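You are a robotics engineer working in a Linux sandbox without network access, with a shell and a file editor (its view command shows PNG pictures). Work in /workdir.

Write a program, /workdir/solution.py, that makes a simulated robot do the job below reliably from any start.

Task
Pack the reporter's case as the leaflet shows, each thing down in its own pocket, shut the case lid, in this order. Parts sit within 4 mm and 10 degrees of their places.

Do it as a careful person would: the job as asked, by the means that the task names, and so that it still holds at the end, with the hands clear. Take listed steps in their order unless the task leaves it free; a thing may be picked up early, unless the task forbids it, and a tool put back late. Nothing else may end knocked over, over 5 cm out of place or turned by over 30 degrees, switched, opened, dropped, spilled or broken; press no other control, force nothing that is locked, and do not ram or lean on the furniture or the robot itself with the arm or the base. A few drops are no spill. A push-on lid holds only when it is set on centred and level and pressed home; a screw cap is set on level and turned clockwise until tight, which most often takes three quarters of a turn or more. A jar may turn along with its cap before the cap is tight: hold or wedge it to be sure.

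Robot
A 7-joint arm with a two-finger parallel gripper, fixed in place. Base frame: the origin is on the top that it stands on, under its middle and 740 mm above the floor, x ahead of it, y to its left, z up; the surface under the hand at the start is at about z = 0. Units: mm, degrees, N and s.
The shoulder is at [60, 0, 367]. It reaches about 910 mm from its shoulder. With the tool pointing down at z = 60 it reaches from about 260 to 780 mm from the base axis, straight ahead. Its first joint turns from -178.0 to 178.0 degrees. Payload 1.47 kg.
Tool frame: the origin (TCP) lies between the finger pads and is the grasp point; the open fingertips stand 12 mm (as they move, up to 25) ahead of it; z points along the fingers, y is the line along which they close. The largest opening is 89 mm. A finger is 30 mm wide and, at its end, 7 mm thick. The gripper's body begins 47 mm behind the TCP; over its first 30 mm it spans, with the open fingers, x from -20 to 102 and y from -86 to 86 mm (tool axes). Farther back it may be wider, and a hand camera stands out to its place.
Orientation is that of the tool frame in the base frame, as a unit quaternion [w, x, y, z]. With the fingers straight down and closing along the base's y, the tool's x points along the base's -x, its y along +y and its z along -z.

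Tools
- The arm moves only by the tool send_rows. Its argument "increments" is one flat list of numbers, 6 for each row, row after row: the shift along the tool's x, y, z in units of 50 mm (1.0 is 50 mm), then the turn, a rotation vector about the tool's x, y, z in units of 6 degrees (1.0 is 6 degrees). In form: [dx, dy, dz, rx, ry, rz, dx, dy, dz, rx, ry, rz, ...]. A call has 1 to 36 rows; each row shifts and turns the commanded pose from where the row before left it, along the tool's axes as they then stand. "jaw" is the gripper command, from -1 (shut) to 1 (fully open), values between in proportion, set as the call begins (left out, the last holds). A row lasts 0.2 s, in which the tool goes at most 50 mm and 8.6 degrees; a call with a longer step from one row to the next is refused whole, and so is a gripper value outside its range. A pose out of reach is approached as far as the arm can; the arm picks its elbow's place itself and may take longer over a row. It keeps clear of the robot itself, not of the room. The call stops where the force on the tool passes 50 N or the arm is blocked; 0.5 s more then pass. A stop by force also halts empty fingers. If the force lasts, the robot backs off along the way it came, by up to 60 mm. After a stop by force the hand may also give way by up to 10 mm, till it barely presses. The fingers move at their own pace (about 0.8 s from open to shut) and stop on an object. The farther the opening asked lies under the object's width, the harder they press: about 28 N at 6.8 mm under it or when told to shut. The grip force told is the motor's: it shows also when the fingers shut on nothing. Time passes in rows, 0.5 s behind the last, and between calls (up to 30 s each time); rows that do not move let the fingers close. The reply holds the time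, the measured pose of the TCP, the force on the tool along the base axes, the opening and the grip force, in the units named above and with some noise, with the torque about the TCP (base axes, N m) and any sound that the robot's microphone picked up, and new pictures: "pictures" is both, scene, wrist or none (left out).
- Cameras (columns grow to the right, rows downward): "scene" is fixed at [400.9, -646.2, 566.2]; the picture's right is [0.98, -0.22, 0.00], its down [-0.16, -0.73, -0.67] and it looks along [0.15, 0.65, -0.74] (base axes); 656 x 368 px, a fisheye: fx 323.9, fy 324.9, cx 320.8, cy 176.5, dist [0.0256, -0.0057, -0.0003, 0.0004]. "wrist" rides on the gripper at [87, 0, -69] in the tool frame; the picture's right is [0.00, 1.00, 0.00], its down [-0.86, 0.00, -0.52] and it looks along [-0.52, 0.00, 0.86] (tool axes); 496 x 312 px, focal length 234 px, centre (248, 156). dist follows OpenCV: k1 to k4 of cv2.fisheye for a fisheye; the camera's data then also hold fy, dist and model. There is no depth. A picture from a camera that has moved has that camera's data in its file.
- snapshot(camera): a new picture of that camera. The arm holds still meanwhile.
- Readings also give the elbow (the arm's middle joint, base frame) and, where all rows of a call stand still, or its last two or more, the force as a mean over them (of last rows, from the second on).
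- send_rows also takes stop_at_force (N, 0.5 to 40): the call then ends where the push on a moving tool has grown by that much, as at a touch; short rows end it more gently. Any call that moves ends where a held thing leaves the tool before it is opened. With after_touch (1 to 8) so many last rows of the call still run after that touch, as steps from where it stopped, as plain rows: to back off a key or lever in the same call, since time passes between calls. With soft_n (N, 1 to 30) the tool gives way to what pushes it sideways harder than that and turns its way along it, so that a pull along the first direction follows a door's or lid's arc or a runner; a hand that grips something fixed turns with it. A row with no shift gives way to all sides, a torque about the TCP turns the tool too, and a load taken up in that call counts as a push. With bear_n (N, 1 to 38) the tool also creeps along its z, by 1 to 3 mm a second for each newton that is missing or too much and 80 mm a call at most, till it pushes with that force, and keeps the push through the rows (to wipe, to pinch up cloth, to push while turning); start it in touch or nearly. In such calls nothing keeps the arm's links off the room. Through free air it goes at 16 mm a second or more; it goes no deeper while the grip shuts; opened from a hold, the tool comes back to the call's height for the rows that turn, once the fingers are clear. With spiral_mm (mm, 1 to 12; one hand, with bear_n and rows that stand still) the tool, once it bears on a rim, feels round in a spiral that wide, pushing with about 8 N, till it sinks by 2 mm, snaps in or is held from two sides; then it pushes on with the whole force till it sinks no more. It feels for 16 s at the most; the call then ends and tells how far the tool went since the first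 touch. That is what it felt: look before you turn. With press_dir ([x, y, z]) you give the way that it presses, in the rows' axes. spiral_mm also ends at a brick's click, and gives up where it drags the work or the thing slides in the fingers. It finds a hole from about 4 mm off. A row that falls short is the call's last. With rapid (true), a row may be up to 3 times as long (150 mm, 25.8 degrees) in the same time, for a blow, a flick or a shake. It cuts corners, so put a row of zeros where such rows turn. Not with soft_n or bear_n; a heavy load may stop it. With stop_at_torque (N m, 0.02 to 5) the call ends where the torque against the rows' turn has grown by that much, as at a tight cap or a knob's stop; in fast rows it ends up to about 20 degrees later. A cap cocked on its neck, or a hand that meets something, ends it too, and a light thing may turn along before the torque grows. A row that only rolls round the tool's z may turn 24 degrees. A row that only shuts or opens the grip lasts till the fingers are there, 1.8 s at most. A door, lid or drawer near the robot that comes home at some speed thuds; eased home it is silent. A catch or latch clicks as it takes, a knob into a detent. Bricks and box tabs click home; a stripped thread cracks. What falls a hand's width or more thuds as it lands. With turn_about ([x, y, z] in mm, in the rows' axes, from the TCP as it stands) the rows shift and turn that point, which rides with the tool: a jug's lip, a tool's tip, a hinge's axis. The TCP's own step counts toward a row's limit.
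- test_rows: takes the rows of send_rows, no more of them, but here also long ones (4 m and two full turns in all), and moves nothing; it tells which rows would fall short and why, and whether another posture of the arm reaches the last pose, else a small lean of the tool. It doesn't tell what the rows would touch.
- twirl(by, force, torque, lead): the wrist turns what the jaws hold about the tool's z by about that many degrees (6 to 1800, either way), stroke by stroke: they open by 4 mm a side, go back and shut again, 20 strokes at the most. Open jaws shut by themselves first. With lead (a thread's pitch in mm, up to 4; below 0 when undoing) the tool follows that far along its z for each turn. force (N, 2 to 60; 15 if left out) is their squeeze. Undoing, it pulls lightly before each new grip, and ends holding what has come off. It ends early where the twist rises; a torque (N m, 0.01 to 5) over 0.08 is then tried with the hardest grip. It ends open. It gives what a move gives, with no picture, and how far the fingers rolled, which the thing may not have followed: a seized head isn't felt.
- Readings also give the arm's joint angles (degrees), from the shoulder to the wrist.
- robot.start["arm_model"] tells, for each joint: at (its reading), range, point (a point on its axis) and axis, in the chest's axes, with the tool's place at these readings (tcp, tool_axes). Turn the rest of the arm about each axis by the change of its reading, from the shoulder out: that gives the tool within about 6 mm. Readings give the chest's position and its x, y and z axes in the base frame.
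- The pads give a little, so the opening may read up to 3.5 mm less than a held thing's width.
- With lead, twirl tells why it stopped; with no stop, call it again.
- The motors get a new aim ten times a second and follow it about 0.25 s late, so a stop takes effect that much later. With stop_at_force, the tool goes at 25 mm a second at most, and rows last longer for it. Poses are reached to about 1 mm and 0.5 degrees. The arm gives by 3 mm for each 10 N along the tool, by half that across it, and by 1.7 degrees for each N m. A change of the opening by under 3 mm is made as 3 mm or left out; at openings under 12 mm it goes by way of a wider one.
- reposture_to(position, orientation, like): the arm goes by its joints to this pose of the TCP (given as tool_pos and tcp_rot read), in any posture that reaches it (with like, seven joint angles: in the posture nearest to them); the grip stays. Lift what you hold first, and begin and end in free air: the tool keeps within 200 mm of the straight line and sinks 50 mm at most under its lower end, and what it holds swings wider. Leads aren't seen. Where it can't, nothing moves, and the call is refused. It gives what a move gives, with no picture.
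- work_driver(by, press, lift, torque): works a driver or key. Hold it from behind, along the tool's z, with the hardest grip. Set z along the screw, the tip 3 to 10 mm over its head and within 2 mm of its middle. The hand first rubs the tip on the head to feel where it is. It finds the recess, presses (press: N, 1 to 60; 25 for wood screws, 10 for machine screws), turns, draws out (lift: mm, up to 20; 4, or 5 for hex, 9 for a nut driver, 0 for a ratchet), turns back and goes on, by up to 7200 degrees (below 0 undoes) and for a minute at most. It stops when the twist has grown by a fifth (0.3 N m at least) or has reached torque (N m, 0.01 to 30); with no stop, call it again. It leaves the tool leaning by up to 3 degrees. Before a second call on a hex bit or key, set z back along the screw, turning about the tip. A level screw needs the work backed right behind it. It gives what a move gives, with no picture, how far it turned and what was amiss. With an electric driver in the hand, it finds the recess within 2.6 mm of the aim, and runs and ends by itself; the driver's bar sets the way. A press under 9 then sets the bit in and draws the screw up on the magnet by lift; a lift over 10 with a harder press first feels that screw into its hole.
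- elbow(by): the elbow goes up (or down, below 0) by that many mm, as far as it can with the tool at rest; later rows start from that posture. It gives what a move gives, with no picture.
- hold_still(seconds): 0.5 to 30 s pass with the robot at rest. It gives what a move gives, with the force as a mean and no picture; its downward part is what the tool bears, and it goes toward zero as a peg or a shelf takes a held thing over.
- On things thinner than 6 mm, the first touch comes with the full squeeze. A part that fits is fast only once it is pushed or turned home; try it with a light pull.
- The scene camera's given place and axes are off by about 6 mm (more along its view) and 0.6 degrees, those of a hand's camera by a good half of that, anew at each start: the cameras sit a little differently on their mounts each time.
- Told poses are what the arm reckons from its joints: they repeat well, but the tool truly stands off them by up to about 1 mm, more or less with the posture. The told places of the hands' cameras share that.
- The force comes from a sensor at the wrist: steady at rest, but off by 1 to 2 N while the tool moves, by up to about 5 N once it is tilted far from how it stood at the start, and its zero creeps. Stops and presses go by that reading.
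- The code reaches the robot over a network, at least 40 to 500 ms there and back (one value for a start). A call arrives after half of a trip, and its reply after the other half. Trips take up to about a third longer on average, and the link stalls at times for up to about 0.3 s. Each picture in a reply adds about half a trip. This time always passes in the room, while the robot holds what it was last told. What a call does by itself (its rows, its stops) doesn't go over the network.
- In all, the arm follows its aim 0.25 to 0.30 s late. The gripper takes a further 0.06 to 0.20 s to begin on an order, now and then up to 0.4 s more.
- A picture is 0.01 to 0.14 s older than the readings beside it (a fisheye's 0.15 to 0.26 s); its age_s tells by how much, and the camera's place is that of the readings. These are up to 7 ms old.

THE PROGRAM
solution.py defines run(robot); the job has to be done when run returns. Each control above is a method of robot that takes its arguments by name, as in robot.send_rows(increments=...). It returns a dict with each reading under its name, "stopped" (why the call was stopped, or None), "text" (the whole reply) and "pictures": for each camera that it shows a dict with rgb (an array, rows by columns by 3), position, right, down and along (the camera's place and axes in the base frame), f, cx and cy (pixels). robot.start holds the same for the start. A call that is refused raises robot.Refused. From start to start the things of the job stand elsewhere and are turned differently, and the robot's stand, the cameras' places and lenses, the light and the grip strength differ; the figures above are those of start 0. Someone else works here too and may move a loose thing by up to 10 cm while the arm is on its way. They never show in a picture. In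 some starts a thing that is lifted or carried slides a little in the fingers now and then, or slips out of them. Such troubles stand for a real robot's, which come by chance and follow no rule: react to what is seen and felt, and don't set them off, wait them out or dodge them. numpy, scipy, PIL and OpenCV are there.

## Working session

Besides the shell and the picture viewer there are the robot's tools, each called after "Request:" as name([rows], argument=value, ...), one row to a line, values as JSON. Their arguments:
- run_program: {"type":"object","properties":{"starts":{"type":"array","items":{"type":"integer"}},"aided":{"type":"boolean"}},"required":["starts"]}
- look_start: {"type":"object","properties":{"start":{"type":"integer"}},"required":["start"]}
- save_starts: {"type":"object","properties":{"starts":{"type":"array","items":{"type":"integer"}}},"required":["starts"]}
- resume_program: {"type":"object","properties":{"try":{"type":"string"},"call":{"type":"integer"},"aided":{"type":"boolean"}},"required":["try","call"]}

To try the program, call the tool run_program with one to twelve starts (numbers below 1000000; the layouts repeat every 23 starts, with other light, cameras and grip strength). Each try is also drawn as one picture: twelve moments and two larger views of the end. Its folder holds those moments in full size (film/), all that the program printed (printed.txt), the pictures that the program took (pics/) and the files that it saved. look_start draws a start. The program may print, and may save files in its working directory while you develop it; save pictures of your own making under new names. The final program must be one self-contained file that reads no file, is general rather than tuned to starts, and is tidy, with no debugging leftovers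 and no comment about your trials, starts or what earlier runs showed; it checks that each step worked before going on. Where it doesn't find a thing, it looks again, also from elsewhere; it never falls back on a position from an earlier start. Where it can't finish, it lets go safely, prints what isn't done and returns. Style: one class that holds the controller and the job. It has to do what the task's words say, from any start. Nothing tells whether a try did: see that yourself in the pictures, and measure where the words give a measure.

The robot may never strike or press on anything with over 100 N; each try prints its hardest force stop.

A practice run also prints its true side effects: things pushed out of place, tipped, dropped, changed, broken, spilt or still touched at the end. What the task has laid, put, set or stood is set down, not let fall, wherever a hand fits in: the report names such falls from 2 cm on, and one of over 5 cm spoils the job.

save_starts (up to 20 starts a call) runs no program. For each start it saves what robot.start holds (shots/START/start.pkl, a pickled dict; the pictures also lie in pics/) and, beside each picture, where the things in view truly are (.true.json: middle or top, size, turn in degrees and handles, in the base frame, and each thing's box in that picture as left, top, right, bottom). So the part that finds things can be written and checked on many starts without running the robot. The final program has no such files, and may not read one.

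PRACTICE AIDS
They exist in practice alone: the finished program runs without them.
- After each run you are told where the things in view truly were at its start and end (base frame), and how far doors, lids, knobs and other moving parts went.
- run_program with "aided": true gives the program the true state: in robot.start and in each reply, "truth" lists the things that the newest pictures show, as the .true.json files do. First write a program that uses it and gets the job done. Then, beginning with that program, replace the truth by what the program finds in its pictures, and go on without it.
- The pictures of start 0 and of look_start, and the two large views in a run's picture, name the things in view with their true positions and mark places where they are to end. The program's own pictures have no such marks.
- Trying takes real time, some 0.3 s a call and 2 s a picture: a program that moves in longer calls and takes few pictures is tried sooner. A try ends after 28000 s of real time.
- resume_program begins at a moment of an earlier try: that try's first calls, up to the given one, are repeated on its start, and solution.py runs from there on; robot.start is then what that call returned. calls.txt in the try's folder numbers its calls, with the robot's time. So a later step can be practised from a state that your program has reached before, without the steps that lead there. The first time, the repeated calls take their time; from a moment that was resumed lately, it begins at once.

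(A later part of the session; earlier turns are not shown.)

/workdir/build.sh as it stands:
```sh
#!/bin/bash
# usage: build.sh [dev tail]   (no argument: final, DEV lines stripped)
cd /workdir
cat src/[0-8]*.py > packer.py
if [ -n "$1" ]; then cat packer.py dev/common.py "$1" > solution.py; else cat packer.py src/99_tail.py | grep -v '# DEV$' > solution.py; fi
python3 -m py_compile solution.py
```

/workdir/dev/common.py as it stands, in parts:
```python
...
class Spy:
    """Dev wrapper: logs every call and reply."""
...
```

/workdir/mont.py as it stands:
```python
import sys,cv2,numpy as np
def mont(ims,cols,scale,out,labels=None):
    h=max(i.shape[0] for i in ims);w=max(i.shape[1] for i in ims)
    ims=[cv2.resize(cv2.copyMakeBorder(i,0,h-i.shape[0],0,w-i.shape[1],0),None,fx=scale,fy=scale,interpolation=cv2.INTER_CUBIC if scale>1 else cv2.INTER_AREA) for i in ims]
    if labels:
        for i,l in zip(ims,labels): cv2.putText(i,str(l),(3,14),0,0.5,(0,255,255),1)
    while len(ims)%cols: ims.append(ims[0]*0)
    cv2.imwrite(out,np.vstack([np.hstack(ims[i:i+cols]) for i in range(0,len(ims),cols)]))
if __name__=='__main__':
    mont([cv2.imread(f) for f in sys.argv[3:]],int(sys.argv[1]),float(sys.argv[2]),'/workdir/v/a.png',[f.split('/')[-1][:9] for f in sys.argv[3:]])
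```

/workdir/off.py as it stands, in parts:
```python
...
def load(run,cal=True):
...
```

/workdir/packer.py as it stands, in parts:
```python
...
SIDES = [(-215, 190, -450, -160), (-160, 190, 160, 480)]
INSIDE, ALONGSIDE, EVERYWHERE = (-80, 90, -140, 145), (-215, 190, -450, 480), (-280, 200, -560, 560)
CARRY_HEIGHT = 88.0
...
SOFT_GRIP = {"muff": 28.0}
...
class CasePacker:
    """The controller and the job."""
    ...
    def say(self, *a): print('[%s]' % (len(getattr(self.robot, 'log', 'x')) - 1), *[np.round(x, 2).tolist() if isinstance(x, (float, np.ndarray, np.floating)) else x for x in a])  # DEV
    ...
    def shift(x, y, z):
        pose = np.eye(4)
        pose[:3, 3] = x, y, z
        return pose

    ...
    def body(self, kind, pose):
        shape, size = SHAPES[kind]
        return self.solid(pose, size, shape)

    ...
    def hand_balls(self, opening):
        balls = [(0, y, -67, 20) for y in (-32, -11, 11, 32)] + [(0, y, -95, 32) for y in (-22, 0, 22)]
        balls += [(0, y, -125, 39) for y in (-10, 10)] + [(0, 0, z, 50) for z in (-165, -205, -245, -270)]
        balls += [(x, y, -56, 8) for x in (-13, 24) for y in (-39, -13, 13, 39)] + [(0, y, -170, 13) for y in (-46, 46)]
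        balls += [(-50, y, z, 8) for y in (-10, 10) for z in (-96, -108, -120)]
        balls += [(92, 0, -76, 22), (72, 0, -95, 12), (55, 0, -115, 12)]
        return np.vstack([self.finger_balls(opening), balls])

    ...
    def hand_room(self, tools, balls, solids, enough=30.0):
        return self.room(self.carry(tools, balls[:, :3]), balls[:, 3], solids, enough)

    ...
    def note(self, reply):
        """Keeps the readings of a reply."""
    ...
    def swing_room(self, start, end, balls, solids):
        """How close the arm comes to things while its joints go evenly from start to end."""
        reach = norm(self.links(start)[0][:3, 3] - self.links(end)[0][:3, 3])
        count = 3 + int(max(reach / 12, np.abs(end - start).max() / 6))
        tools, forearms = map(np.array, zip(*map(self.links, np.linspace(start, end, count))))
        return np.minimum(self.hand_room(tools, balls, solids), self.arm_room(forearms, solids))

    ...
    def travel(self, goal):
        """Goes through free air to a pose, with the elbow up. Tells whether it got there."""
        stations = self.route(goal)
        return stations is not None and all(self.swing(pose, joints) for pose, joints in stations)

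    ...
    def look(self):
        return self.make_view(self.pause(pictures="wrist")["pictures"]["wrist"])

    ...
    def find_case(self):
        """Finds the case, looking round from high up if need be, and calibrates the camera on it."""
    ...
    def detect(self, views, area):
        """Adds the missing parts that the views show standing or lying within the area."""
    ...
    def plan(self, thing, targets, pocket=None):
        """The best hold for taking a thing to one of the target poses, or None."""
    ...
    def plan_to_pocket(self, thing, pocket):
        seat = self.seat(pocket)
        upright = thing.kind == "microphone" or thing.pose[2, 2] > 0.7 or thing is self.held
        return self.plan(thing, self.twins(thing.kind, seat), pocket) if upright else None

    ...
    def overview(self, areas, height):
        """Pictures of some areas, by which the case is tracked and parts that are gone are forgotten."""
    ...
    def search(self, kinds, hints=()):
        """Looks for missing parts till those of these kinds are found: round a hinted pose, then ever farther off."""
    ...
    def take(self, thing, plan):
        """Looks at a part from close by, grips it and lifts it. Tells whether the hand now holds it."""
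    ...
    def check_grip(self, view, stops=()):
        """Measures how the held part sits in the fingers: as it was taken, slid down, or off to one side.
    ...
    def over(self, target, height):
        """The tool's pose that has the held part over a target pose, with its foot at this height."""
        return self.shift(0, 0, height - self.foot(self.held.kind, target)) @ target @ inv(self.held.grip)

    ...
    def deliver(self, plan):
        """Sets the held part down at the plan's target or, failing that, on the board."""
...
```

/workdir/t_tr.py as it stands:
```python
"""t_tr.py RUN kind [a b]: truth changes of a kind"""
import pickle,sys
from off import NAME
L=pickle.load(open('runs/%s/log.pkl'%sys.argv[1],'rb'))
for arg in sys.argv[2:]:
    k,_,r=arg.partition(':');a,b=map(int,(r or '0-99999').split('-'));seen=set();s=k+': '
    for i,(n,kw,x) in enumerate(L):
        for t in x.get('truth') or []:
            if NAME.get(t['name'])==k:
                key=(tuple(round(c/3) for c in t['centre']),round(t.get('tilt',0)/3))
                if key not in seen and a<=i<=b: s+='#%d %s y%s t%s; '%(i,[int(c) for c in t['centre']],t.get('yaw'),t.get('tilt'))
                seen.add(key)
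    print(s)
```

Request:
run_program(starts=[16,17,18,19,20,21,22,12], aided=true)

```text
start 16: the program ran to its end; ended at 1756 s after 725 calls; force stops 0; side effects: none; picture: runs/025_start16/film.png
truly, at the start (base frame, mm): field recorder middle [734.0, 48.0, 25.0], turned -28.0 degrees; interview microphone middle [636.0, -100.0, 26.0], turned 135.0 degrees; teal battery pack middle [745.0, -83.0, 25.0], turned -62.0 degrees; green spare cell middle [523.0, -128.0, 35.0], turned 92.0 degrees; green spare cell middle [607.0, -127.0, 35.0], turned -59.0 degrees; green spare cell middle [488.0, -95.0, 35.0], turned 168.0 degrees; green spare cell middle [609.0, -197.0, 35.0], turned 82.0 degrees; barrel adaptor middle [144.0, 356.0, 36.0], turned -107.0 degrees; barrel adaptor middle [184.0, 375.0, 36.0], turned 4.0 degrees; barrel adaptor middle [129.0, 318.0, 36.0], turned -126.0 degrees; red card wallet middle [329.0, 265.0, 31.0], turned -20.0 degrees; blue card wallet middle [187.0, 307.0, 31.0], turned -135.0 degrees; white card wallet middle [515.0, 358.0, 6.0], turned -134.0 degrees; gaffer tape roll middle [267.0, 446.0, 23.0], turned -156.0 degrees; purple earphone pod middle [293.0, 365.0, 23.0], turned -121.0 degrees; yellow wind muff middle [411.0, 365.0, 33.0], turned -40.0 degrees
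truly, at the end (base frame, mm): case lid middle [479.0, 147.0, 74.0], turned to -0.0 degrees (shut 0.0, open 105.0); orange reporter case middle [490.0, 158.0, 30.0], turned 135.0 degrees; grey parts board middle [474.0, 142.0, 14.0], turned 135.0 degrees
truly, parts that move: case lid turns from 0 (shut) to 105 (open) degrees: 105 at the start, -0 to 105 on the way, -0 at the end
[88] REFUSED [-10.2, 39.6, -12.1, 96.8, -110; [355] REFUSED [12.6, 38.1, -0.8, 105.9, -68.; [550] refind case [0.92, -0.64] -0.13 0.52; [576] refind case [-2.17, -0.21] 1.49 0.48; [602] refind case [1.39, 0.64] -1.37 0.39; [633] refind case [1.25, -0.45] -1.41 0.33
The case is packed and shut. drops 3
END t=1756 calls=724 real=2416 takes=31 retaps=1 TRUTH ok

start 17: the program ran to its end; ended at 1585 s after 708 calls; force stops 0; side effects: none; picture: runs/025_start17/film.png
truly, at the start (base frame, mm): field recorder middle [442.0, -641.0, 24.0], turned 149.0 degrees; interview microphone middle [329.0, -520.0, 26.0], turned 90.0 degrees; teal battery pack middle [405.0, -525.0, 25.0], turned 90.0 degrees; green spare cell middle [391.0, -450.0, 35.0], turned 116.0 degrees; green spare cell middle [292.0, -536.0, 35.0], turned -161.0 degrees; green spare cell middle [280.0, -420.0, 35.0], turned 44.0 degrees; green spare cell middle [230.0, -410.0, 35.0], turned -8.0 degrees; barrel adaptor middle [362.0, 134.0, 36.0], turned -130.0 degrees; barrel adaptor middle [480.0, -54.0, 36.0], turned 113.0 degrees; barrel adaptor middle [301.0, 98.0, 36.0], turned -28.0 degrees; red card wallet middle [305.0, 56.0, 31.0], turned 2.0 degrees; blue card wallet middle [291.0, -46.0, 31.0], turned 100.0 degrees; white card wallet middle [391.0, 32.0, 31.0], turned -10.0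 degrees; gaffer tape roll middle [512.0, 175.0, 19.0], turned -47.0 degrees; purple earphone pod middle [466.0, 40.0, 23.0], turned -150.0 degrees; yellow wind muff middle [535.0, -7.0, 33.0], turned 122.0 degrees
truly, at the end (base frame, mm): case lid middle [393.0, -235.0, 74.0], turned to -0.0 degrees (shut 0.0, open 105.0); orange reporter case middle [408.0, -235.0, 30.0], turned 90.0 degrees; grey parts board middle [385.0, -235.0, 14.0], turned 90.0 degrees
truly, parts that move: case lid turns from 0 (shut) to 105 (open) degrees: -0 at the start, -0 to -0 on the way, -0 at the end
[98] REFUSED [-50.1, 19.7, -2.2, 115.8, 27.6; [211] REFUSED [-58.0, 34.9, -1.8, 104.3, 16.; [516] REFUSED [-62.5, 39.6, -2.0, 99.0, 41.9
The case is packed and shut. drops 4
END t=1585 calls=706 real=2210 takes=34 retaps=2 TRUTH cube absent

start 18: the program ran to its end; ended at 2737 s after 1202 calls; force stops 0; side effects: rk muff on the floor; picture: runs/025_start18/film.png
truly, at the start (base frame, mm): field recorder middle [513.0, -565.0, 25.0], turned 106.0 degrees; interview microphone middle [329.0, -520.0, 26.0], turned 90.0 degrees; teal battery pack middle [399.0, -540.0, 25.0], turned 114.0 degrees; green spare cell middle [453.0, -427.0, 35.0], turned 129.0 degrees; green spare cell middle [232.0, -530.0, 35.0], turned 83.0 degrees; green spare cell middle [192.0, -571.0, 7.0], turned -88.0 degrees; green spare cell middle [299.0, -534.0, 35.0], turned -57.0 degrees; barrel adaptor middle [305.0, 1.0, 36.0], turned -38.0 degrees; barrel adaptor middle [423.0, 101.0, 36.0], turned 110.0 degrees; barrel adaptor middle [378.0, 37.0, 36.0], turned -167.0 degrees; red card wallet middle [493.0, 201.0, 6.0], turned 102.0 degrees; blue card wallet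 middle [382.0, 91.0, 31.0], turned 81.0 degrees; white card wallet middle [425.0, 154.0, 31.0], turned -139.0 degrees; gaffer tape roll middle [465.0, -6.0, 23.0], turned -40.0 degrees; purple earphone pod middle [326.0, 173.0, 20.0], turned -149.0 degrees; yellow wind muff middle [544.0, -6.0, 33.0], turned 102.0 degrees
truly, at the end (base frame, mm): field recorder middle [444.0, -322.0, 49.0], turned 90.0 degrees; interview microphone middle [331.0, -286.0, 45.0], turned 90.0 degrees; teal battery pack middle [382.0, -321.0, 49.0], turned 90.0 degrees; green spare cell middle [399.0, -238.0, 43.0], turned -62.0 degrees; green spare cell middle [370.0, -238.0, 43.0], turned -24.0 degrees; green spare cell middle [460.0, -238.0, 43.0], turned -78.0 degrees; green spare cell middle [429.0, -238.0, 43.0], turned 51.0 degrees; barrel adaptor middle [455.0, -200.0, 44.0], turned -96.0 degrees; barrel adaptor middle [374.0, -200.0, 44.0], turned 40.0 degrees; barrel adaptor middle [414.0, -200.0, 44.0], turned 20.0 degrees; red card wallet middle [377.0, -162.0, 45.0], turned 90.0 degrees; blue card wallet middle [418.0, -162.0, 45.0], turned -90.0 degrees; white card wallet middle [458.0, -162.0, 45.0], turned 90.0 degrees; gaffer tape roll middle [328.0, -167.0, 50.0], turned -100.0 degrees; purple earphone pod middle [327.0, -110.0, 50.0], turned -76.0 degrees; yellow wind muff middle [855.0, 13.0, -720.0], turned 84.0 degrees
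[307] REFUSED [-55.0, 38.9, 1.8, 103.6, -55.; [710]  NO WAY; [947] REFUSED [-38.4, 31.6, -1.0, 129.1, -10; [1058] NO PLAN muff; [1162] NO PLAN muff; [1171] NO PLAN muff
                                              ^^^^^^^^^^^^^^^^^^^^^
  File "solution.py", line 1912, in g
    if len(s.log) > s.cap: raise KeyError('call cap')
                           ^^^^^^^^^^^^^^^^^^^^^^^^^^
KeyError: 'call cap' drops 11
END t=2737 calls=1201 real=3843 takes=47 retaps=0 TRUTH cube absent, muff absent

start 19: the program did not end by itself; ended at 463 s after 172 calls; force stops 0; side effects: none; picture: runs/025_start19/film.png
truly, at the start (base frame, mm): field recorder middle [807.0, -70.0, 25.0], turned -89.0 degrees; interview microphone middle [638.0, -168.0, 26.0], turned 135.0 degrees; teal battery pack middle [695.0, -137.0, 25.0], turned 143.0 degrees; green spare cell middle [586.0, -258.0, 35.0], turned -89.0 degrees; green spare cell middle [547.0, -225.0, 35.0], turned -69.0 degrees; green spare cell middle [607.0, -87.0, 35.0], turned 166.0 degrees; green spare cell middle [627.0, -41.0, 35.0], turned 179.0 degrees; barrel adaptor middle [209.0, 218.0, 36.0], turned 153.0 degrees; barrel adaptor middle [409.0, 274.0, 36.0], turned 46.0 degrees; barrel adaptor middle [194.0, 400.0, 9.0], turned -134.0 degrees; red card wallet middle [303.0, 450.0, 31.0], turned -92.0 degrees; blue card wallet middle [270.0, 301.0, 31.0], turned -35.0 degrees; white card wallet middle [379.0, 386.0, 31.0], turned -102.0 degrees; gaffer tape roll middle [343.0, 251.0, 23.0], turned 135.0 degrees; purple earphone pod middle [312.0, 344.0, 23.0], turned -84.0 degrees; yellow wind muff middle [382.0, 318.0, 33.0], turned 135.0 degrees
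truly, at the end (base frame, mm): field recorder middle [651.0, -4.0, 53.0], turned 81.0 degrees; interview microphone middle [472.0, -4.0, 45.0], turned 135.0 degrees; teal battery pack middle [533.0, 8.0, 49.0], turned 135.0 degrees; green spare cell middle [586.0, -258.0, 35.0], turned -89.0 degrees; green spare cell middle [547.0, -225.0, 35.0], turned -69.0 degrees; green spare cell middle [607.0, -87.0, 35.0], turned 166.0 degrees; green spare cell middle [601.0, -59.0, 17.0], turned 124.0 degrees; barrel adaptor middle [209.0, 218.0, 36.0], turned 153.0 degrees; barrel adaptor middle [409.0, 274.0, 36.0], turned 46.0 degrees; barrel adaptor middle [194.0, 400.0, 9.0], turned -134.0 degrees; red card wallet middle [303.0, 450.0, 31.0], turned -92.0 degrees; blue card wallet middle [270.0, 301.0, 31.0], turned -35.0 degrees; white card wallet middle [379.0, 386.0, 31.0], turned -102.0 degrees; gaffer tape roll middle [343.0, 251.0, 23.0], turned 135.0 degrees; purple earphone pod middle [312.0, 344.0, 23.0], turned -84.0 degrees; yellow wind muff middle [382.0, 318.0, 33.0], turned 135.0 degrees

start 20: the program ran to its end; ended at 1144 s after 492 calls; force stops 0; side effects: none; picture: runs/025_start20/film.png
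truly, at the start (base frame, mm): field recorder middle [787.0, 65.0, 24.0], turned 138.0 degrees; interview microphone middle [636.0, -100.0, 26.0], turned 135.0 degrees; teal battery pack middle [742.0, -46.0, 25.0], turned 84.0 degrees; green spare cell middle [519.0, -144.0, 25.0], turned 75.0 degrees; green spare cell middle [689.0, -102.0, 35.0], turned 6.0 degrees; green spare cell middle [596.0, -10.0, 35.0], turned 59.0 degrees; green spare cell middle [635.0, -147.0, 35.0], turned 21.0 degrees; barrel adaptor middle [390.0, 361.0, 36.0], turned 31.0 degrees; barrel adaptor middle [281.0, 224.0, 36.0], turned 155.0 degrees; barrel adaptor middle [146.0, 333.0, 36.0], turned 112.0 degrees; red card wallet middle [173.0, 452.0, 6.0], turned 33.0 degrees; blue card wallet middle [317.0, 400.0, 31.0], turned -91.0 degrees; white card wallet middle [339.0, 265.0, 31.0], turned -42.0 degrees; gaffer tape roll middle [415.0, 418.0, 23.0], turned 63.0 degrees; purple earphone pod middle [248.0, 384.0, 23.0], turned -27.0 degrees; yellow wind muff middle [320.0, 475.0, 33.0], turned -44.0 degrees
truly, at the end (base frame, mm): case lid middle [479.0, 147.0, 74.0], turned to -0.0 degrees (shut 0.0, open 105.0); orange reporter case middle [490.0, 158.0, 30.0], turned 135.0 degrees; grey parts board middle [474.0, 142.0, 14.0], turned 135.0 degrees
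truly, parts that move: case lid turns from 0 (shut) to 105 (open) degrees: -0 at the start, -0 to -0 on the way, -0 at the end
[87] REFUSED [-25.7, 37.8, 0.7, 109.3, -93.0; [387] REFUSED [72.2, 30.9, -2.6, 118.4, -44.
The case is packed and shut. drops 4
END t=1144 calls=491 real=1686 takes=24 retaps=0 TRUTH cube absent

start 21: the program ran to its end; ended at 1676 s after 699 calls; force stops 0; side effects: none; picture: runs/025_start21/film.png
truly, at the start (base frame, mm): field recorder middle [514.0, -612.0, 25.0], turned -73.0 degrees; interview microphone middle [329.0, -520.0, 26.0], turned 90.0 degrees; teal battery pack middle [405.0, -525.0, 25.0], turned 90.0 degrees; green spare cell middle [239.0, -435.0, 35.0], turned 17.0 degrees; green spare cell middle [366.0, -568.0, 35.0], turned 132.0 degrees; green spare cell middle [448.0, -428.0, 35.0], turned -46.0 degrees; green spare cell middle [415.0, -413.0, 35.0], turned -45.0 degrees; barrel adaptor middle [301.0, -1.0, 36.0], turned 135.0 degrees; barrel adaptor middle [536.0, 199.0, 10.0], turned 180.0 degrees; barrel adaptor middle [387.0, 33.0, 36.0], turned 114.0 degrees; red card wallet middle [307.0, 53.0, 31.0], turned -7.0 degrees; blue card wallet middle [489.0, -26.0, 31.0], turned -33.0 degrees; white card wallet middle [405.0, -46.0, 31.0], turned 89.0 degrees; gaffer tape roll middle [378.0, 147.0, 23.0], turned 179.0 degrees; purple earphone pod middle [451.0, 116.0, 23.0], turned -65.0 degrees; yellow wind muff middle [318.0, 143.0, 33.0], turned -163.0 degrees
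truly, at the end (base frame, mm): case lid middle [393.0, -235.0, 74.0], turned to -0.0 degrees (shut 0.0, open 105.0); orange reporter case middle [408.0, -235.0, 30.0], turned 90.0 degrees; grey parts board middle [385.0, -235.0, 14.0], turned 90.0 degrees
truly, parts that move: case lid turns from 0 (shut) to 105 (open) degrees: -0 at the start, -0 to -0 on the way, -0 at the end
[118]  tap 3 off [0.49, 0.66, 0.17] [0.0, 0.; [306] REFUSED [32.2, 38.1, 0.6, 100.1, -28.7; [517] REFUSED [-28.5, 9.4, 0.8, 150.7, 73.1,; [593] REFUSED [0.4, 11.5, -1.9, 138.4, -34.5
The case is packed and shut. drops 5
END t=1676 calls=697 real=2379 takes=28 retaps=3 TRUTH cube absent

start 22: the program ran to its end; ended at 947 s after 436 calls; force stops 0; side effects: none; picture: runs/025_start22/film.png
truly, at the start (base frame, mm): field recorder middle [842.0, -50.0, 25.0], turned 37.0 degrees; interview microphone middle [636.0, -100.0, 26.0], turned 135.0 degrees; teal battery pack middle [721.0, -2.0, 25.0], turned 2.0 degrees; green spare cell middle [561.0, -160.0, 35.0], turned -83.0 degrees; green spare cell middle [590.0, 9.0, 35.0], turned -128.0 degrees; green spare cell middle [749.0, -105.0, 35.0], turned 82.0 degrees; green spare cell middle [592.0, -189.0, 35.0], turned -37.0 degrees; barrel adaptor middle [307.0, 238.0, 36.0], turned 10.0 degrees; barrel adaptor middle [442.0, 382.0, 36.0], turned -147.0 degrees; barrel adaptor middle [270.0, 385.0, 36.0], turned -178.0 degrees; red card wallet middle [171.0, 357.0, 31.0], turned 137.0 degrees; blue card wallet middle [267.0, 180.0, 31.0], turned 28.0 degrees; white card wallet middle [364.0, 349.0, 31.0], turned -146.0 degrees; gaffer tape roll middle [320.0, 325.0, 23.0], turned -26.0 degrees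; purple earphone pod middle [298.0, 472.0, 23.0], turned 60.0 degrees; yellow wind muff middle [377.0, 427.0, 33.0], turned 159.0 degrees
truly, at the end (base frame, mm): case lid middle [479.0, 147.0, 74.0], turned to -0.0 degrees (shut 0.0, open 105.0); orange reporter case middle [490.0, 158.0, 30.0], turned 135.0 degrees; grey parts board middle [474.0, 142.0, 14.0], turned 135.0 degrees
truly, parts that move: case lid turns from 0 (shut) to 105 (open) degrees: 105 at the start, -0 to 105 on the way, -0 at the end

The case is packed and shut. drops 2
END t=947 calls=437 real=1441 takes=19 retaps=0 TRUTH ok

start 12: the program ran to its end; ended at 1035 s after 441 calls; force stops 0; side effects: none; picture: runs/025_start12/film.png
truly, at the start (base frame, mm): field recorder middle [710.0, 519.0, 25.0], turned 72.0 degrees; interview microphone middle [620.0, 329.0, 26.0], turned -180.0 degrees; teal battery pack middle [704.0, 418.0, 25.0], turned 20.0 degrees; green spare cell middle [538.0, 227.0, 35.0], turned 46.0 degrees; green spare cell middle [553.0, 409.0, 35.0], turned -25.0 degrees; green spare cell middle [601.0, 229.0, 35.0], turned 92.0 degrees; green spare cell middle [514.0, 365.0, 35.0], turned -134.0 degrees; barrel adaptor middle [0.0, 406.0, 36.0], turned -107.0 degrees; barrel adaptor middle [-48.0, 316.0, 36.0], turned 130.0 degrees; barrel adaptor middle [52.0, 294.0, 36.0], turned 22.0 degrees; red card wallet middle [6.0, 303.0, 31.0], turned -99.0 degrees; blue card wallet middle [-33.0, 473.0, 31.0], turned 156.0 degrees; white card wallet middle [11.0, 502.0, 31.0], turned -81.0 degrees; gaffer tape roll middle [109.0, 435.0, 23.0], turned 43.0 degrees; purple earphone pod middle [140.0, 500.0, 23.0], turned 89.0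 degrees; yellow wind muff middle [74.0, 528.0, 33.0], turned -9.0 degrees
truly, at the end (base frame, mm): case lid middle [335.0, 393.0, 74.0], turned to -0.0 degrees (shut 0.0, open 105.0); orange reporter case middle [335.0, 408.0, 30.0], turned 180.0 degrees; grey parts board middle [335.0, 385.0, 14.0], turned -180.0 degrees
truly, parts that move: case lid turns from 0 (shut) to 105 (open) degrees: -0 at the start, -0 to -0 on the way, -0 at the end
[302] REFUSED [98.0, 22.5, 1.1, 162.5, 8.5, 
The case is packed and shut. drops 2
END t=1035 calls=441 real=1493 takes=22 retaps=1 TRUTH cube absent
```

```bash
cd /workdir; ls -la --time-style=full-iso runs/025_start19 runs/025_start19/pics | (head -12; tail -4); cat runs/025_start19/printed.txt; tail -3 runs/025_start19/calls.txt; for r in 17 18 20; do ls runs/022_start$r | tr '\n' ' '; tail -1 runs/022_start$r/calls.txt; done; sed -n '/^\[53[0-9]\]/,/^\[64[0-9]\]/p' runs/025_start16/say.txt | cut -c1-130 | head -60
```

```text
runs/025_start19:
total 1476
drwxr-xr-x  4 agent agent    4096 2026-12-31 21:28:54.271457515 +0000 .
drwxr-xr-x 83 agent agent    4096 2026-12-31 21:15:28.295423520 +0000 ..
-rw-r--r--  1 agent agent    3795 1970-01-01 00:00:00.000000000 +0000 calls.txt
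drwxr-xr-x  2 agent agent    4096 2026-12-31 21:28:54.247457514 +0000 film
-rw-r--r--  1 agent agent 1375092 1970-01-01 00:00:00.000000000 +0000 film.png
drwxr-xr-x  2 agent agent    4096 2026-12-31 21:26:26.725049107 +0000 pics
-rw-r--r--  1 agent agent       0 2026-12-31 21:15:06.828593277 +0000 printed.txt
-rw-r--r--  1 agent agent  112859 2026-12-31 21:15:06.537333429 +0000 solution.py

runs/025_start19/pics:
-rw-r--r-- 1 agent agent    199 1970-01-01 00:00:00.000000000 +0000 199_wrist.json
-rw-r--r-- 1 agent agent 206432 1970-01-01 00:00:00.000000000 +0000 199_wrist.png
-rw-r--r-- 1 agent agent    198 1970-01-01 00:00:00.000000000 +0000 201_wrist.json
-rw-r--r-- 1 agent agent 209484 1970-01-01 00:00:00.000000000 +0000 201_wrist.png
169 429.8 s reposture_to
170 430.6 s send_rows
171 462.7 s reposture_to
calls.txt film film.png pics printed.txt solution.py 266 590.1 s reposture_to
calls.txt film film.png pics printed.txt solution.py 1149 2534.1 s reposture_to
calls.txt film film.png pics printed.txt solution.py 340 864.6 s send_rows
[533] inspect battery [0.19, -0.53, 0.0] True 0.79
[533] REFIND battery
[544]  case [0.33, -0.07] 0.03 0.49 104
[550] refind case [0.92, -0.64] -0.13 0.52
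[558]  examined battery [-3.51, -85.99, 49.0] 0.84 -> ([-3.0, -86.0, 49.0], 0, 0.88)
[558] search 5 missing []
[558]  found [([-3.4, -86.5, 49.0], 0, False)]
[558] inspect microphone [-0.17, 1.3, 0.0] True 0.71
[558] inspect recorder [-0.22, 0.98, 0.0] True 0.78
[558] inspect cell [-1.34, -0.22, 0.0] True 0.62
[558] inspect cell [-1.18, 0.86, 0.0] True 0.52
[558] inspect cell [-0.91, 1.11, 0.0] True 0.51
[558] inspect cell [-1.08, 0.76, 0.0] True 0.5
[558] inspect adaptor [-0.64, 0.83, 0.0] True 0.81
[558] inspect adaptor [-1.25, 1.2, 0.0] True 0.82
[558] inspect adaptor [-1.02, 0.8, 0.0] True 0.79
[558] inspect white wallet [-1.03, 1.33, 0.0] True 0.92
[558] inspect blue wallet [-1.66, 0.27, 0.0] True 0.83
[558] inspect red wallet [-0.99, 0.3, 0.0] True 0.89
[558] inspect cube [-1.16, 1.62, 0.0] True 0.94
[558] inspect muff [2.49, 0.64, 4.0] True 0.29
[558] REFIND muff
[570]  case [-0.14, 0.35] -0.57 0.46 62
[576] refind case [-2.17, -0.21] 1.49 0.48
[584]  examined muff [7.85, 123.91, 61.18] 0.89 -> ([8.0, 124.0, 60.0], 24, 0.93)
[584] search 5 missing []
[584]  found [([7.7, 124.0, 60.4], 24, False)]
[584] inspect pod [3.88, 2.45, 0.0] True 0.91
[584] REFIND pod
[596]  case [0.58, 0.83] -0.34 0.43 71
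[602] refind case [1.39, 0.64] -1.37 0.39
[615]  examined pod [-57.05, 124.25, 50.0] 0.88 -> ([-57.0, 124.0, 50.0], 0, 0.91)
[615] search 5 missing []
[615]  found [([-57.1, 124.3, 50.0], 0, False)]
[615] inspect tape [3.46, 2.15, 0.0] True 0.92
[615] REFIND tape
[627]  case [0.61, 0.65] -0.4 0.42 105
[633] refind case [1.25, -0.45] -1.41 0.33
[643]  examined tape [-56.64, 67.9, 49.5] 0.89 -> ([-56.0, 68.0, 50.0], 0, 0.89)
```

```bash
cd /workdir && cat /sys/fs/cgroup/memory.events 2>/dev/null | tr '\n' ' '; dmesg 2>/dev/null | grep -i "killed" | tail -4 | cut -c1-170; grep -n "battery\|muff\|DROP" runs/025_start16/say.txt | cut -c1-150; grep -A11 -m1 "take muff" runs/025_start16/say.txt | cut -c1-170; grep -h REFUSED runs/025*/say.txt | sed 's/.*\] //' | cut -c1-200 | sort | uniq -c; grep "muff" runs/025_start18/say.txt | cut -c1-130
```

```text
4:[32] take battery cost 8.82 to pocket lean 0.0 0.0
7:[42] DROP battery u=0.74
9:[43] REFIND battery
11:[62]  examined battery [4.46, -183.1, 47.3] 0.76 -> ([4.0, -183.0, 47.0], 75, 0.77)
14:[62] take battery cost 36.78 to [25.0, -280.0, 60.0] lean 17.66 52.5
21:[78] take battery cost 94.92 to [25.0, -280.0, 25.0] lean 37.5 55.37
29:[96] take battery cost 7.27 to pocket lean 0.0 0.0
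48:[137] DROP recorder u=0.27
106:[261] DROP adaptor u=0.59
184:[434] REFIND muff
186:[453]  examined muff [85.74, 293.56, 33.0] 0.97 -> ([86.0, 294.0, 33.0], 0, 0.97)
197:[468] take muff cost 20.42 to pocket lean 0.0 0.0
233:[533] inspect battery [0.19, -0.53, 0.0] True 0.79
234:[533] REFIND battery
237:[558]  examined battery [-3.51, -85.99, 49.0] 0.84 -> ([-3.0, -86.0, 49.0], 0, 0.88)
253:[558] inspect muff [2.49, 0.64, 4.0] True 0.29
254:[558] REFIND muff
257:[584]  examined muff [7.85, 123.91, 61.18] 0.89 -> ([8.0, 124.0, 60.0], 24, 0.93)
274:[643] take battery cost 7.69 to pocket lean 0.0 0.0
282:[659] take muff cost 25.18 to pocket lean 23.67 0.0
306:[713] inspect battery [-0.27, 0.08, 0.0] True 0.78
320:[713] inspect muff [-0.22, 0.23, 0.0] True 0.95
[468] take muff cost 20.42 to pocket lean 0.0 0.0
[471]  seen [0.09, -0.23, 0.0] -0.0 score [0.95, 0.95, 0.95]
[474]  grip 28.1 [1.2, 1.4, 3.6]
  #475 STOP send_rows in row 3: the held thing left the tool [0.8, 0.6, 0.8]
[476]  STUCK 78.6 [0.1, 0.3, 0.0, -0.07, 0.02, 0.0]
[479]  in hand () [0.05, 0.47, 11.62] [0.0, 13.16, -0.0] [0.14, 0.13, 0.11, 0.4, 0.16, 0.34, -0.03]
[479]  case [-0.28, -0.19] -0.07 0.93 41
[481]  in hand () [-0.06, 0.2, 0.01] [0.0, -0.0, 0.0] [0.69, 0.61, 0.62, 0.12, 0.62, 0.53, 0.61]
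[481]  case [0.21, 0.02] 0.07 0.93 28
  #483 STOP send_rows in row 16: touch [1.7, 1.9, 2.1]
[483]  tap 0 off [2.81, -0.35, 13.34] [1.7, 1.9, 2.1] 29.1
[484]  in hand (np.float64(24.0), 46.5) [-0.21, -0.24, -0.9] [-0.0, 0.42, -0.0] [0.38, 0.4, 0.14, 0.03, 0.35, 0.08, 0.33]
     13 it found no way there; nothing moved
[958] REFIND muff
[969] search 5 missing ['muff']
[1007] search 18 missing ['muff']
[1043] search 16 missing ['muff']
[1058] NO PLAN muff
[1126] search 18 missing ['muff']
[1162] search 16 missing ['muff']
[1162] NO PLAN muff
[1171] NO PLAN muff
```

```bash
cd /workdir && export OMP_NUM_THREADS=1; sed -n '/^\[9[0-5][0-9]\]/p' runs/025_start18/say.txt | cut -c1-150 | grep -v "  case \[" | tail -8; sed -n '/^\[484\]/,/^\[492\]/p' runs/025_start16/say.txt | cut -c1-150; cat > t_x.py <<'E'
from off import *
import re
for r in sorted(glob.glob('runs/02[15]*')):
    if not os.path.exists(r+'/say.txt'): continue
    m=re.search(r'take muff.*\n.*\n\[(\d+)\]  grip',open(r+'/say.txt').read())
    if not m: continue
    i=int(m.group(1));L=pickle.load(open(r+'/log.pkl','rb'));print(r[5:],'z',L[i][2]['tool_pos'][2],[(L[k][2]['grip_width'],L[k][2]['grip_force']) for k in (i,i+1,i+3)])
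    del L
E
python3 t_x.py; python3 t_tr.py runs/025_start18 muff:0-1000 cube:850-1000
```

```text
[945]  grip 38.0 [-0.1, -1.1, 0.1]
[947] REFUSED [-38.4, 31.6, -1.0, 129.1, -104.0, -38.6, 31.3] [-20.35, 4.29, 0.0, 144.49, 74.03, 33.35, -125.39] it found no way there; nothing moved
[950]  in hand () [-0.45, 1.42, -0.35] [0.0, -0.41, 0.0] [0.41, 0.48, 0.41, 0.2, 0.41, 0.3, 0.4]
[952]  tap 0 off [0.16, 0.34, 0.08] [-0.1, -1.3, 0.1] 39.6
[955]  seen [0.67, -0.47, 0.0] 4.0 score [0.67, 0.67, 0.68]
[955] take cube cost 9.43 to pocket lean 7.5 7.5
[958]  seen [-0.21, 0.53, 0.0] 1.69 score [0.95, 0.95, 0.23]
[958] REFIND muff
[484]  in hand (np.float64(24.0), 46.5) [-0.21, -0.24, -0.9] [-0.0, 0.42, -0.0] [0.38, 0.4, 0.14, 0.03, 0.35, 0.08, 0.33]
[484]  case [-0.41, 0.04] -0.06 0.92 11
  #485 STOP send_rows in row 6: touch [1.4, 1.4, 1.1]
  #488 STOP send_rows in row 7: touch [1.7, 2.1, 1.6]
[488]  tap 1 off [5.5, -0.78, 12.28] [1.7, 2.1, 1.6] 29.1
[489]  in hand (np.float64(24.0), 46.5) [-0.28, -0.28, -1.22] [0.0, -0.99, 0.0] [0.4, 0.43, 0.45, 0.1, 0.44, 0.28, 0.26]
[489]  case [-0.0, -0.0] 0.0 0.0 0
  #490 STOP send_rows in row 5: touch [2.5, 3.0, 1.3]
[493]  seen [-1.91, -2.26, 0.0] -0.0 score [0.32, 0.19, 0.23]
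[493] take pod cost 18.27 to pocket lean 7.5 7.5
[496]  seen [-0.06, -0.06, 0.0] -0.0 score [0.8, 0.81, 0.42]
[499]  grip 39.6 [0.8, 0.6, 1.1]
[503]  in hand () [0.15, 0.3, -0.02] [0.0, 0.0, 0.0] [0.85, 0.78, 0.78, 0.22, 0.81, 0.81, 0.72]
[503]  case [0.24, -0.09] 0.19 0.94 31
  #505 STOP send_rows in row 15: touch [1.0, 0.6, 1.2]
[505]  tap 0 off [-0.07, 0.35, -0.3] [1.0, 0.6, 1.2] 39.6
[508]  seen [-0.08, -0.08, 0.0] -0.0 score [0.94, 0.94, 0.9]
[508] take tape cost 26.24 to pocket lean 7.5 7.5
[511]  seen [-0.08, -0.21, 0.0] 0.0 score [0.88, 0.88, 0.88]
[514]  grip 42.0 [0.8, 0.7, 0.9]
[519]  in hand () [0.14, 0.38, -0.02] [0.0, 0.0, -0.0] [0.72, 0.67, 0.67, 0.24, 0.65, 0.65, 0.65]
[519]  case [-0.03, 0.13] -0.09 0.93 13
  #521 STOP send_rows in row 15: touch [0.9, 0.8, 1.1]
[521]  tap 0 off [-0.14, 0.07, -0.0] [0.9, 0.8, 1.1] 42.0
[524]  seen [0.61, 0.27, 0.0] 0.0 score [0.83, 0.83, 0.83]
[533] inspect battery [0.19, -0.53, 0.0] True 0.79
[533] REFIND battery
[544]  case [0.33, -0.07] 0.03 0.49 104
[550] refind case [0.92, -0.64] -0.13 0.52
[558]  examined battery [-3.51, -85.99, 49.0] 0.84 -> ([-3.0, -86.0, 49.0], 0, 0.88)
[558] search 5 missing []
[558]  found [([-3.4, -86.5, 49.0], 0, False)]
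[558] inspect microphone [-0.17, 1.3, 0.0] True 0.71
[558] inspect recorder [-0.22, 0.98, 0.0] True 0.78
[558] inspect cell [-1.34, -0.22, 0.0] True 0.62
[558] inspect cell [-1.18, 0.86, 0.0] True 0.52
[558] inspect cell [-0.91, 1.11, 0.0] True 0.51
[558] inspect cell [-1.08, 0.76, 0.0] True 0.5
[558] inspect adaptor [-0.64, 0.83, 0.0] True 0.81
[558] inspect adaptor [-1.25, 1.2, 0.0] True 0.82
[558] inspect adaptor [-1.02, 0.8, 0.0] True 0.79
[558] inspect white wallet [-1.03, 1.33, 0.0] True 0.92
[558] inspect blue wallet [-1.66, 0.27, 0.0] True 0.83
[558] inspect red wallet [-0.99, 0.3, 0.0] True 0.89
[558] inspect cube [-1.16, 1.62, 0.0] True 0.94
[558] inspect muff [2.49, 0.64, 4.0] True 0.29
[558] REFIND muff
[570]  case [-0.14, 0.35] -0.57 0.46 62
[576] refind case [-2.17, -0.21] 1.49 0.48
[584]  examined muff [7.85, 123.91, 61.18] 0.89 -> ([8.0, 124.0, 60.0], 24, 0.93)
[584] search 5 missing []
[584]  found [([7.7, 124.0, 60.4], 24, False)]
[584] inspect pod [3.88, 2.45, 0.0] True 0.91
[584] REFIND pod
[596]  case [0.58, 0.83] -0.34 0.43 71
[602] refind case [1.39, 0.64] -1.37 0.39
[615]  examined pod [-57.05, 124.25, 50.0] 0.88 -> ([-57.0, 124.0, 50.0], 0, 0.91)
[615] search 5 missing []
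[615]  found [([-57.1, 124.3, 50.0], 0, False)]
[615] inspect tape [3.46, 2.15, 0.0] True 0.92
[615] REFIND tape
[627]  case [0.61, 0.65] -0.4 0.42 105
[633] refind case [1.25, -0.45] -1.41 0.33
[643]  examined tape [-56.64, 67.9, 49.5] 0.89 -> ([-56.0, 68.0, 50.0], 0, 0.89)
[643] search 5 missing []
[643]  found [([-56.4, 67.8, 49.5], 0, False)]
[643] take battery cost 7.69 to pocket lean 0.0 0.0
[647]  seen [-0.38, 0.88, 0.0] 0.3 score [0.88, 0.64, 0.82]
[650]  grip 24.0 [-0.2, 1.2, 2.0]
[654]  in hand () [-0.89, 0.29, 0.0] [0.0, 0.0, 0.0] [0.76, 0.68, 0.53, 0.39, 0.78, 0.78, 0.78]
[654]  case [-0.4, 1.02] -0.75 0.86 18
  #656 STOP send_rows in row 16: touch [0.7, 0.5, -0.1]
[656]  tap 0 off [0.25, 0.03, 0.1] [0.7, 0.5, -0.1] 24.0
[659]  seen [-0.37, 0.26, 0.0] -0.01 score [0.9, 0.55, 0.9]
[659] take muff cost 25.18 to pocket lean 23.67 0.0
[662]  seen [0.45, 0.15, -0.07] -0.0 score [0.93, 0.93, 0.93]
[665]  grip 24.8 [1.0, 1.3, 1.2]
[669]  in hand () [-0.01, 0.39, 2.1] [-0.0, -0.47, -0.0] [0.6, 0.86, 0.86, 0.86, 0.63, 0.59, 0.62]
[669]  case [1.76, 0.04] -0.66 0.77 17
  #671 STOP send_rows in row 19: touch [0.9, 1.3, 1.2]
[671]  tap 0 off [0.25, -0.23, -0.75] [0.9, 1.3, 1.2] 29.6
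[674]  seen [0.0, -0.36, 0.0] -0.0 score [0.97, 0.97, 0.97]
[674] take pod cost 22.92 to pocket lean 0.0 0.0
[677]  seen [-0.09, -0.71, 0.0] 0.0 score [0.94, 0.94, 0.94]
[680]  grip 39.2 [0.5, 0.8, 1.2]
[684]  in hand () [0.93, 0.3, -0.0] [0.0, 0.0, -0.0] [0.72, 0.71, 0.71, 0.71, 0.8, 0.8, 0.14]
[684]  case [-0.29, -0.57] 0.05 1.0 18
  #686 STOP send_rows in row 15: touch [0.6, 0.9, 1.1]
[686]  tap 0 off [0.4, -0.2, 0.0] [0.6, 0.9, 1.1] 39.2
[689]  seen [-0.26, -0.7, 0.0] -0.0 score [0.91, 0.91, 0.59]
[689] take tape cost 30.07 to pocket lean 15.0 15.0
[692]  seen [0.14, -0.1, 0.0] 0.0 score [0.91, 0.91, 0.91]
[695]  grip 42.0 [0.5, 0.8, 1.0]
[699]  in hand () [-0.12, 0.34, 0.03] [0.0, 0.0, 0.0] [0.86, 0.78, 0.28, 0.13, 0.76, 0.78, 0.76]
[699]  case [0.32, -0.26] -0.12 0.94 16
  #701 STOP send_rows in row 15: touch [0.0, 1.2, 1.7]
[701]  tap 0 off [0.1, -0.64, -0.49] [0.0, 1.2, 1.7] 42.0
[704]  seen [-0.09, 0.06, 0.0] 0.0 score [0.91, 0.91, 0.91]
[713] inspect battery [-0.27, 0.08, 0.0] True 0.78
[713] inspect microphone [0.48, 1.33, 0.0] True 0.69
[713] inspect recorder [0.53, 0.82, 0.0] True 0.78
[713] inspect cell [-0.52, -0.39, 0.0] True 0.6
[713] inspect cell [-0.34, 0.78, 0.0] True 0.56
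[713] inspect cell [-0.11, 0.93, 0.0] True 0.55
[713] inspect cell [-0.2, 0.64, 0.0] True 0.55
[713] inspect adaptor [0.14, 0.64, 0.0] True 0.77
[713] inspect adaptor [-0.27, 1.14, 0.0] True 0.81
[713] inspect adaptor [-0.16, 0.6, 0.0] True 0.75
[713] inspect white wallet [-0.25, 1.08, 0.0] True 0.91
[713] inspect blue wallet [-0.92, 0.07, 0.0] True 0.82
[713] inspect red wallet [-0.19, 0.15, 0.0] True 0.86
[713] inspect cube [-0.38, 1.29, 0.0] True 0.93
[713] inspect muff [-0.22, 0.23, 0.0] True 0.95
[713] inspect pod [-0.49, 0.25, 0.0] True 0.91
[713] inspect tape [0.15, 0.28, 0.0] True 0.9
  #720 STOP send_rows in row 21: touch [0.5, 1.0, 0.9]
  #720 heard: click
  #722 STOP send_rows in row 16: touch [0.3, 1.0, 1.6]
[722] lid 14 gap 0.24
The case is packed and shut.
021_start0 z 61.3 [(30.0, 6.1), (30.0, 5.5), (30.0, 4.9)]
021_start10 z 60.8 [(30.5, 5.4), (30.0, 4.3), (30.0, 4.6)]
021_start11 z 61.3 [(29.9, 7.4), (30.4, 6.4), (29.9, 6.7)]
021_start13 z 60.8 [(30.4, 6.6), (30.4, 6.7), (30.4, 6.3)]
021_start14 z 60.7 [(30.8, 7.0), (30.0, 7.1), (30.0, 7.0)]
021_start15 z 61.5 [(30.4, 6.5), (30.4, 5.9), (30.4, 6.0)]
021_start3 z 61.6 [(30.4, 6.6), (30.1, 6.2), (30.1, 6.1)]
021_start9 z 61.0 [(30.4, 6.6), (30.4, 6.3), (30.4, 6.7)]
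025_start12 z 60.8 [(30.4, 6.1), (30.4, 5.8), (30.4, 6.1)]
025_start16 z 61.6 [(28.1, 7.9), (33.2, 10.0), (29.1, 3.6)]
025_start17 z 61.6 [(30.4, 5.9), (30.4, 5.9), (30.4, 5.6)]
025_start20 z 61.3 [(29.9, 5.6), (29.9, 5.2), (29.9, 5.8)]
025_start21 z 61.2 [(30.4, 6.4), (30.4, 5.5), (30.4, 6.0)]
025_start22 z 61.1 [(31.1, 5.8), (30.8, 5.0), (30.8, 4.9)]Traceback (most recent call last):
  File "/workdir/t_tr.py", line 4, in <module>
    L=pickle.load(open('runs/%s/log.pkl'%sys.argv[1],'rb'))
                  ~~~~^^^^^^^^^^^^^^^^^^^^^^^^^^^^^^^^^^^^
FileNotFoundError: [Errno 2] No such file or directory: 'runs/runs/025_start18/log.pkl'
```

```bash
cd /workdir && export OMP_NUM_THREADS=1; python3 t_tr.py 025_start18 muff:0-1000 | cut -c1-300; grep -B12 -m1 "^\[945\]" runs/025_start18/say.txt | grep -v "case \[" | cut -c1-120; cat > dev/exp4.py <<'E'
def run(robot):
    import io, contextlib, resource
    robot = Spy(robot); p = CasePacker(robot); p.dbg = {}; out = io.StringIO(); R = []
    with contextlib.redirect_stdout(out):
        p.find_case(); m0 = resource.getrusage(0).ru_maxrss >> 10
        p.detect(p.overview([(area, 6) for area in SIDES], 250), ALONGSIDE); m1 = resource.getrusage(0).ru_maxrss >> 10
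        pk = [q for q in p.pockets if q.kind == 'muff'][0]
        for ask in (28, 31, 33, 35) * 3:
            SOFT_GRIP['muff'] = ask
            t = [t for t in p.things if t.kind == 'muff'][0]; plan = p.plan_to_pocket(t, pk); n = len(robot.log)
            if not plan or not p.take(t, plan): R.append('fail'); continue
            g = t.grip.copy(); a = p.aim.copy(); W = [(r['grip_width'], r['grip_force']) for _, _, r in robot.log[-3::2]]
            p.travel(p.over(plan.target, CARRY_HEIGHT)); p.travel(a); p.check_grip(p.look())
            R.append('%d %s d%.1f' % (ask, W, norm((t.grip - g)[:3, 3])))
            plan.target, plan.pocket = plan.source, None
            p.deliver(plan)
    print(' | '.join(R), 'MB', m0, m1, resource.getrusage(0).ru_maxrss >> 10)
E
./build.sh dev/exp4.py
```

```text
muff: #0 [544, -6, 33] y102.0 t0; #949 [855, 13, -720] y84.0 t90; 
[876]  grip 38.0 [0.1, -0.9, 0.4]
[880] DROP cube u=0.56
[881]  LOST 0.0
[881] REFIND cube
[901]  examined cube [122.04, 167.57, 29.0] 0.7 -> ([122.0, 167.0, 29.0], 90, 0.63)
[901] search 5 missing ['cube']
[938] search 18 missing []
[938]  found [([122.1, 167.4, 29.0], 90, False)]
[938] take cube cost 48.91 to [115.0, 310.0, 27.0] lean 37.5 52.5
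[942]  seen [0.4, 0.02, 0.0] -0.0 score [0.83, 0.49, 0.17]
[945]  grip 38.0 [-0.1, -1.1, 0.1]
```

Request:
run_program(starts=[16], aided=true)

```text
start 16: the program ran to its end; ended at 604 s after 219 calls; force stops 0; side effects: rk muff is still touched; picture: runs/026_start16/film.png
truly, at the start (base frame, mm): field recorder middle [734.0, 48.0, 25.0], turned -28.0 degrees; interview microphone middle [636.0, -100.0, 26.0], turned 135.0 degrees; teal battery pack middle [745.0, -83.0, 25.0], turned -62.0 degrees; green spare cell middle [523.0, -128.0, 35.0], turned 92.0 degrees; green spare cell middle [607.0, -127.0, 35.0], turned -59.0 degrees; green spare cell middle [488.0, -95.0, 35.0], turned 168.0 degrees; green spare cell middle [609.0, -197.0, 35.0], turned 82.0 degrees; barrel adaptor middle [144.0, 356.0, 36.0], turned -107.0 degrees; barrel adaptor middle [184.0, 375.0, 36.0], turned 4.0 degrees; barrel adaptor middle [129.0, 318.0, 36.0], turned -126.0 degrees; red card wallet middle [329.0, 265.0, 31.0], turned -20.0 degrees; blue card wallet middle [187.0, 307.0, 31.0], turned -135.0 degrees; white card wallet middle [515.0, 358.0, 6.0], turned -134.0 degrees; gaffer tape roll middle [267.0, 446.0, 23.0], turned -156.0 degrees; purple earphone pod middle [293.0, 365.0, 23.0], turned -121.0 degrees; yellow wind muff middle [411.0, 365.0, 33.0], turned -40.0 degrees
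truly, at the end (base frame, mm): field recorder middle [734.0, 48.0, 25.0], turned -28.0 degrees; interview microphone middle [636.0, -100.0, 26.0], turned 135.0 degrees; teal battery pack middle [745.0, -83.0, 25.0], turned -62.0 degrees; green spare cell middle [488.0, -95.0, 35.0], turned 168.0 degrees; barrel adaptor middle [144.0, 356.0, 36.0], turned -107.0 degrees; barrel adaptor middle [184.0, 375.0, 36.0], turned 4.0 degrees; barrel adaptor middle [129.0, 318.0, 36.0], turned -126.0 degrees; red card wallet middle [329.0, 265.0, 31.0], turned -20.0 degrees; blue card wallet middle [187.0, 307.0, 31.0], turned -135.0 degrees; white card wallet middle [515.0, 358.0, 6.0], turned -134.0 degrees; gaffer tape roll middle [267.0, 446.0, 23.0], turned -156.0 degrees; purple earphone pod middle [293.0, 365.0, 23.0], turned -121.0 degrees; yellow wind muff middle [576.0, 58.0, 100.0], turned 179.0 degrees; news cube middle [362.0, 454.0, 27.0], turned -101.0 degrees; case lid middle [372.0, 40.0, 142.0], turned to 105.0 degrees (shut 0.0, open 105.0); orange reporter case middle [490.0, 158.0, 30.0], turned 135.0 degrees
truly, parts that move: case lid turns from 0 (shut) to 105 (open) degrees: 105 at the start, 105 to 105 on the way, 105 at the end
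fail | fail | 33 [(34.0, 2.3), (34.0, 2.9)] d0.3 | fail | fail | fail | fail | fail | fail | fail | fail | fail MB 109 583 826
```

```bash
cd /workdir && export OMP_NUM_THREADS=1; cat > t_x.py <<'E'
from off import *
r='runs/025_start18';L=pickle.load(open(r+'/log.pkl','rb'));p=CasePacker(Record(start=L[0][2]));p.board,p.mount=pickle.load(open(r+'/cal2.pkl','rb'));p.case=p.board
S=pickle.load(open(r+'/states.pkl','rb'));print([(k,po[:3,3].round(),l) for k,po,l,_ in S[938][3] if k=='muff'])
B=p.body('muff',p.shift(544,-6,33));ims=[]
for i in range(934,951):
    n,kw,R=L[i];j=p.joints;p.note(R);T=[t['centre'] for t in R.get('truth') or [] if 'muff' in t['name']]
    print(i,n[:4],R['tool_pos'],T,'room %.0f way %.0f'%(p.hand_room(p.tool[None],p.hand_balls(p.opening),[B],99.)[0],p.swing_room(j,p.joints,p.hand_balls(p.opening),[B]).min()),R.get('heard') or '')
    if 'wrist' in (R.get('pictures') or {}): ims.append(R['pictures']['wrist']['rgb'][:,:,::-1])
mont(ims[-3:],3,1,'v/a.png')
E
python3 t_x.py; sed -i "s/    print(' | '.join(R)/    robot.save(); open('say.txt','w').write(out.getvalue()); pickle.dump((p.board, p.mount), open('cal2.pkl', 'wb'))\n&/; s/(28, 31, 33, 35) \* 3/(28, 31, 33, 28)/" dev/exp4.py; ./build.sh dev/exp4.py
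```

```text
[('muff', array([544.,  -6.,  33.]), True)]
934 send [445.2, -539.5, 130.5] [[544.0, -6.0, 33.0]] room 99 way 30 
935 repo [225.5, -593.4, 121.0] [[544.0, -6.0, 33.0]] room 99 way 30 
936 send [225.9, -593.1, 120.8] [[544.0, -6.0, 33.0]] room 99 way 30 
937 repo [237.7, -494.8, 131.5] [[544.0, -6.0, 33.0]] room 99 way 30 
938 send [237.7, -494.7, 131.2] [[544.0, -6.0, 33.0]] room 99 way 30 
939 send [237.7, -494.7, 131.2] [[544.0, -6.0, 33.0]] room 99 way 30 
940 repo [465.1, -103.0, 249.7] [[544.0, -6.0, 33.0]] room 99 way 30 
941 repo [464.5, -103.6, 94.5] [[544.0, -6.0, 33.0]] room 83 way 30 
942 send [465.0, -103.9, 94.8] [[544.0, -6.0, 33.0]] room 83 way 30 
943 send [465.7, -103.5, 94.8] [[544.0, -6.0, 33.0]] room 83 way 30 
944 send [488.4, -84.3, 56.7] [[544.0, -6.0, 33.0]] room 47 way 30 
945 send [488.1, -84.5, 57.0] [[544.0, -6.0, 33.0]] room 47 way 30 
946 send [487.7, -84.7, 68.3] [[544.0, -6.0, 33.0]] room 48 way 30 
947 send [487.0, -84.2, 135.3] [[544.0, -6.0, 33.0]] room 84 way 30 
948 send [487.4, -84.4, 180.4] [[544.0, -6.0, 33.0]] room 99 way 30 
949 repo [514.6, 99.1, 131.0] [[855.0, 13.0, -720.0]] room 81 way -11 thud
950 send [514.5, 99.2, 130.8] [[855.0, 13.0, -720.0]] room 81 way 30 
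```

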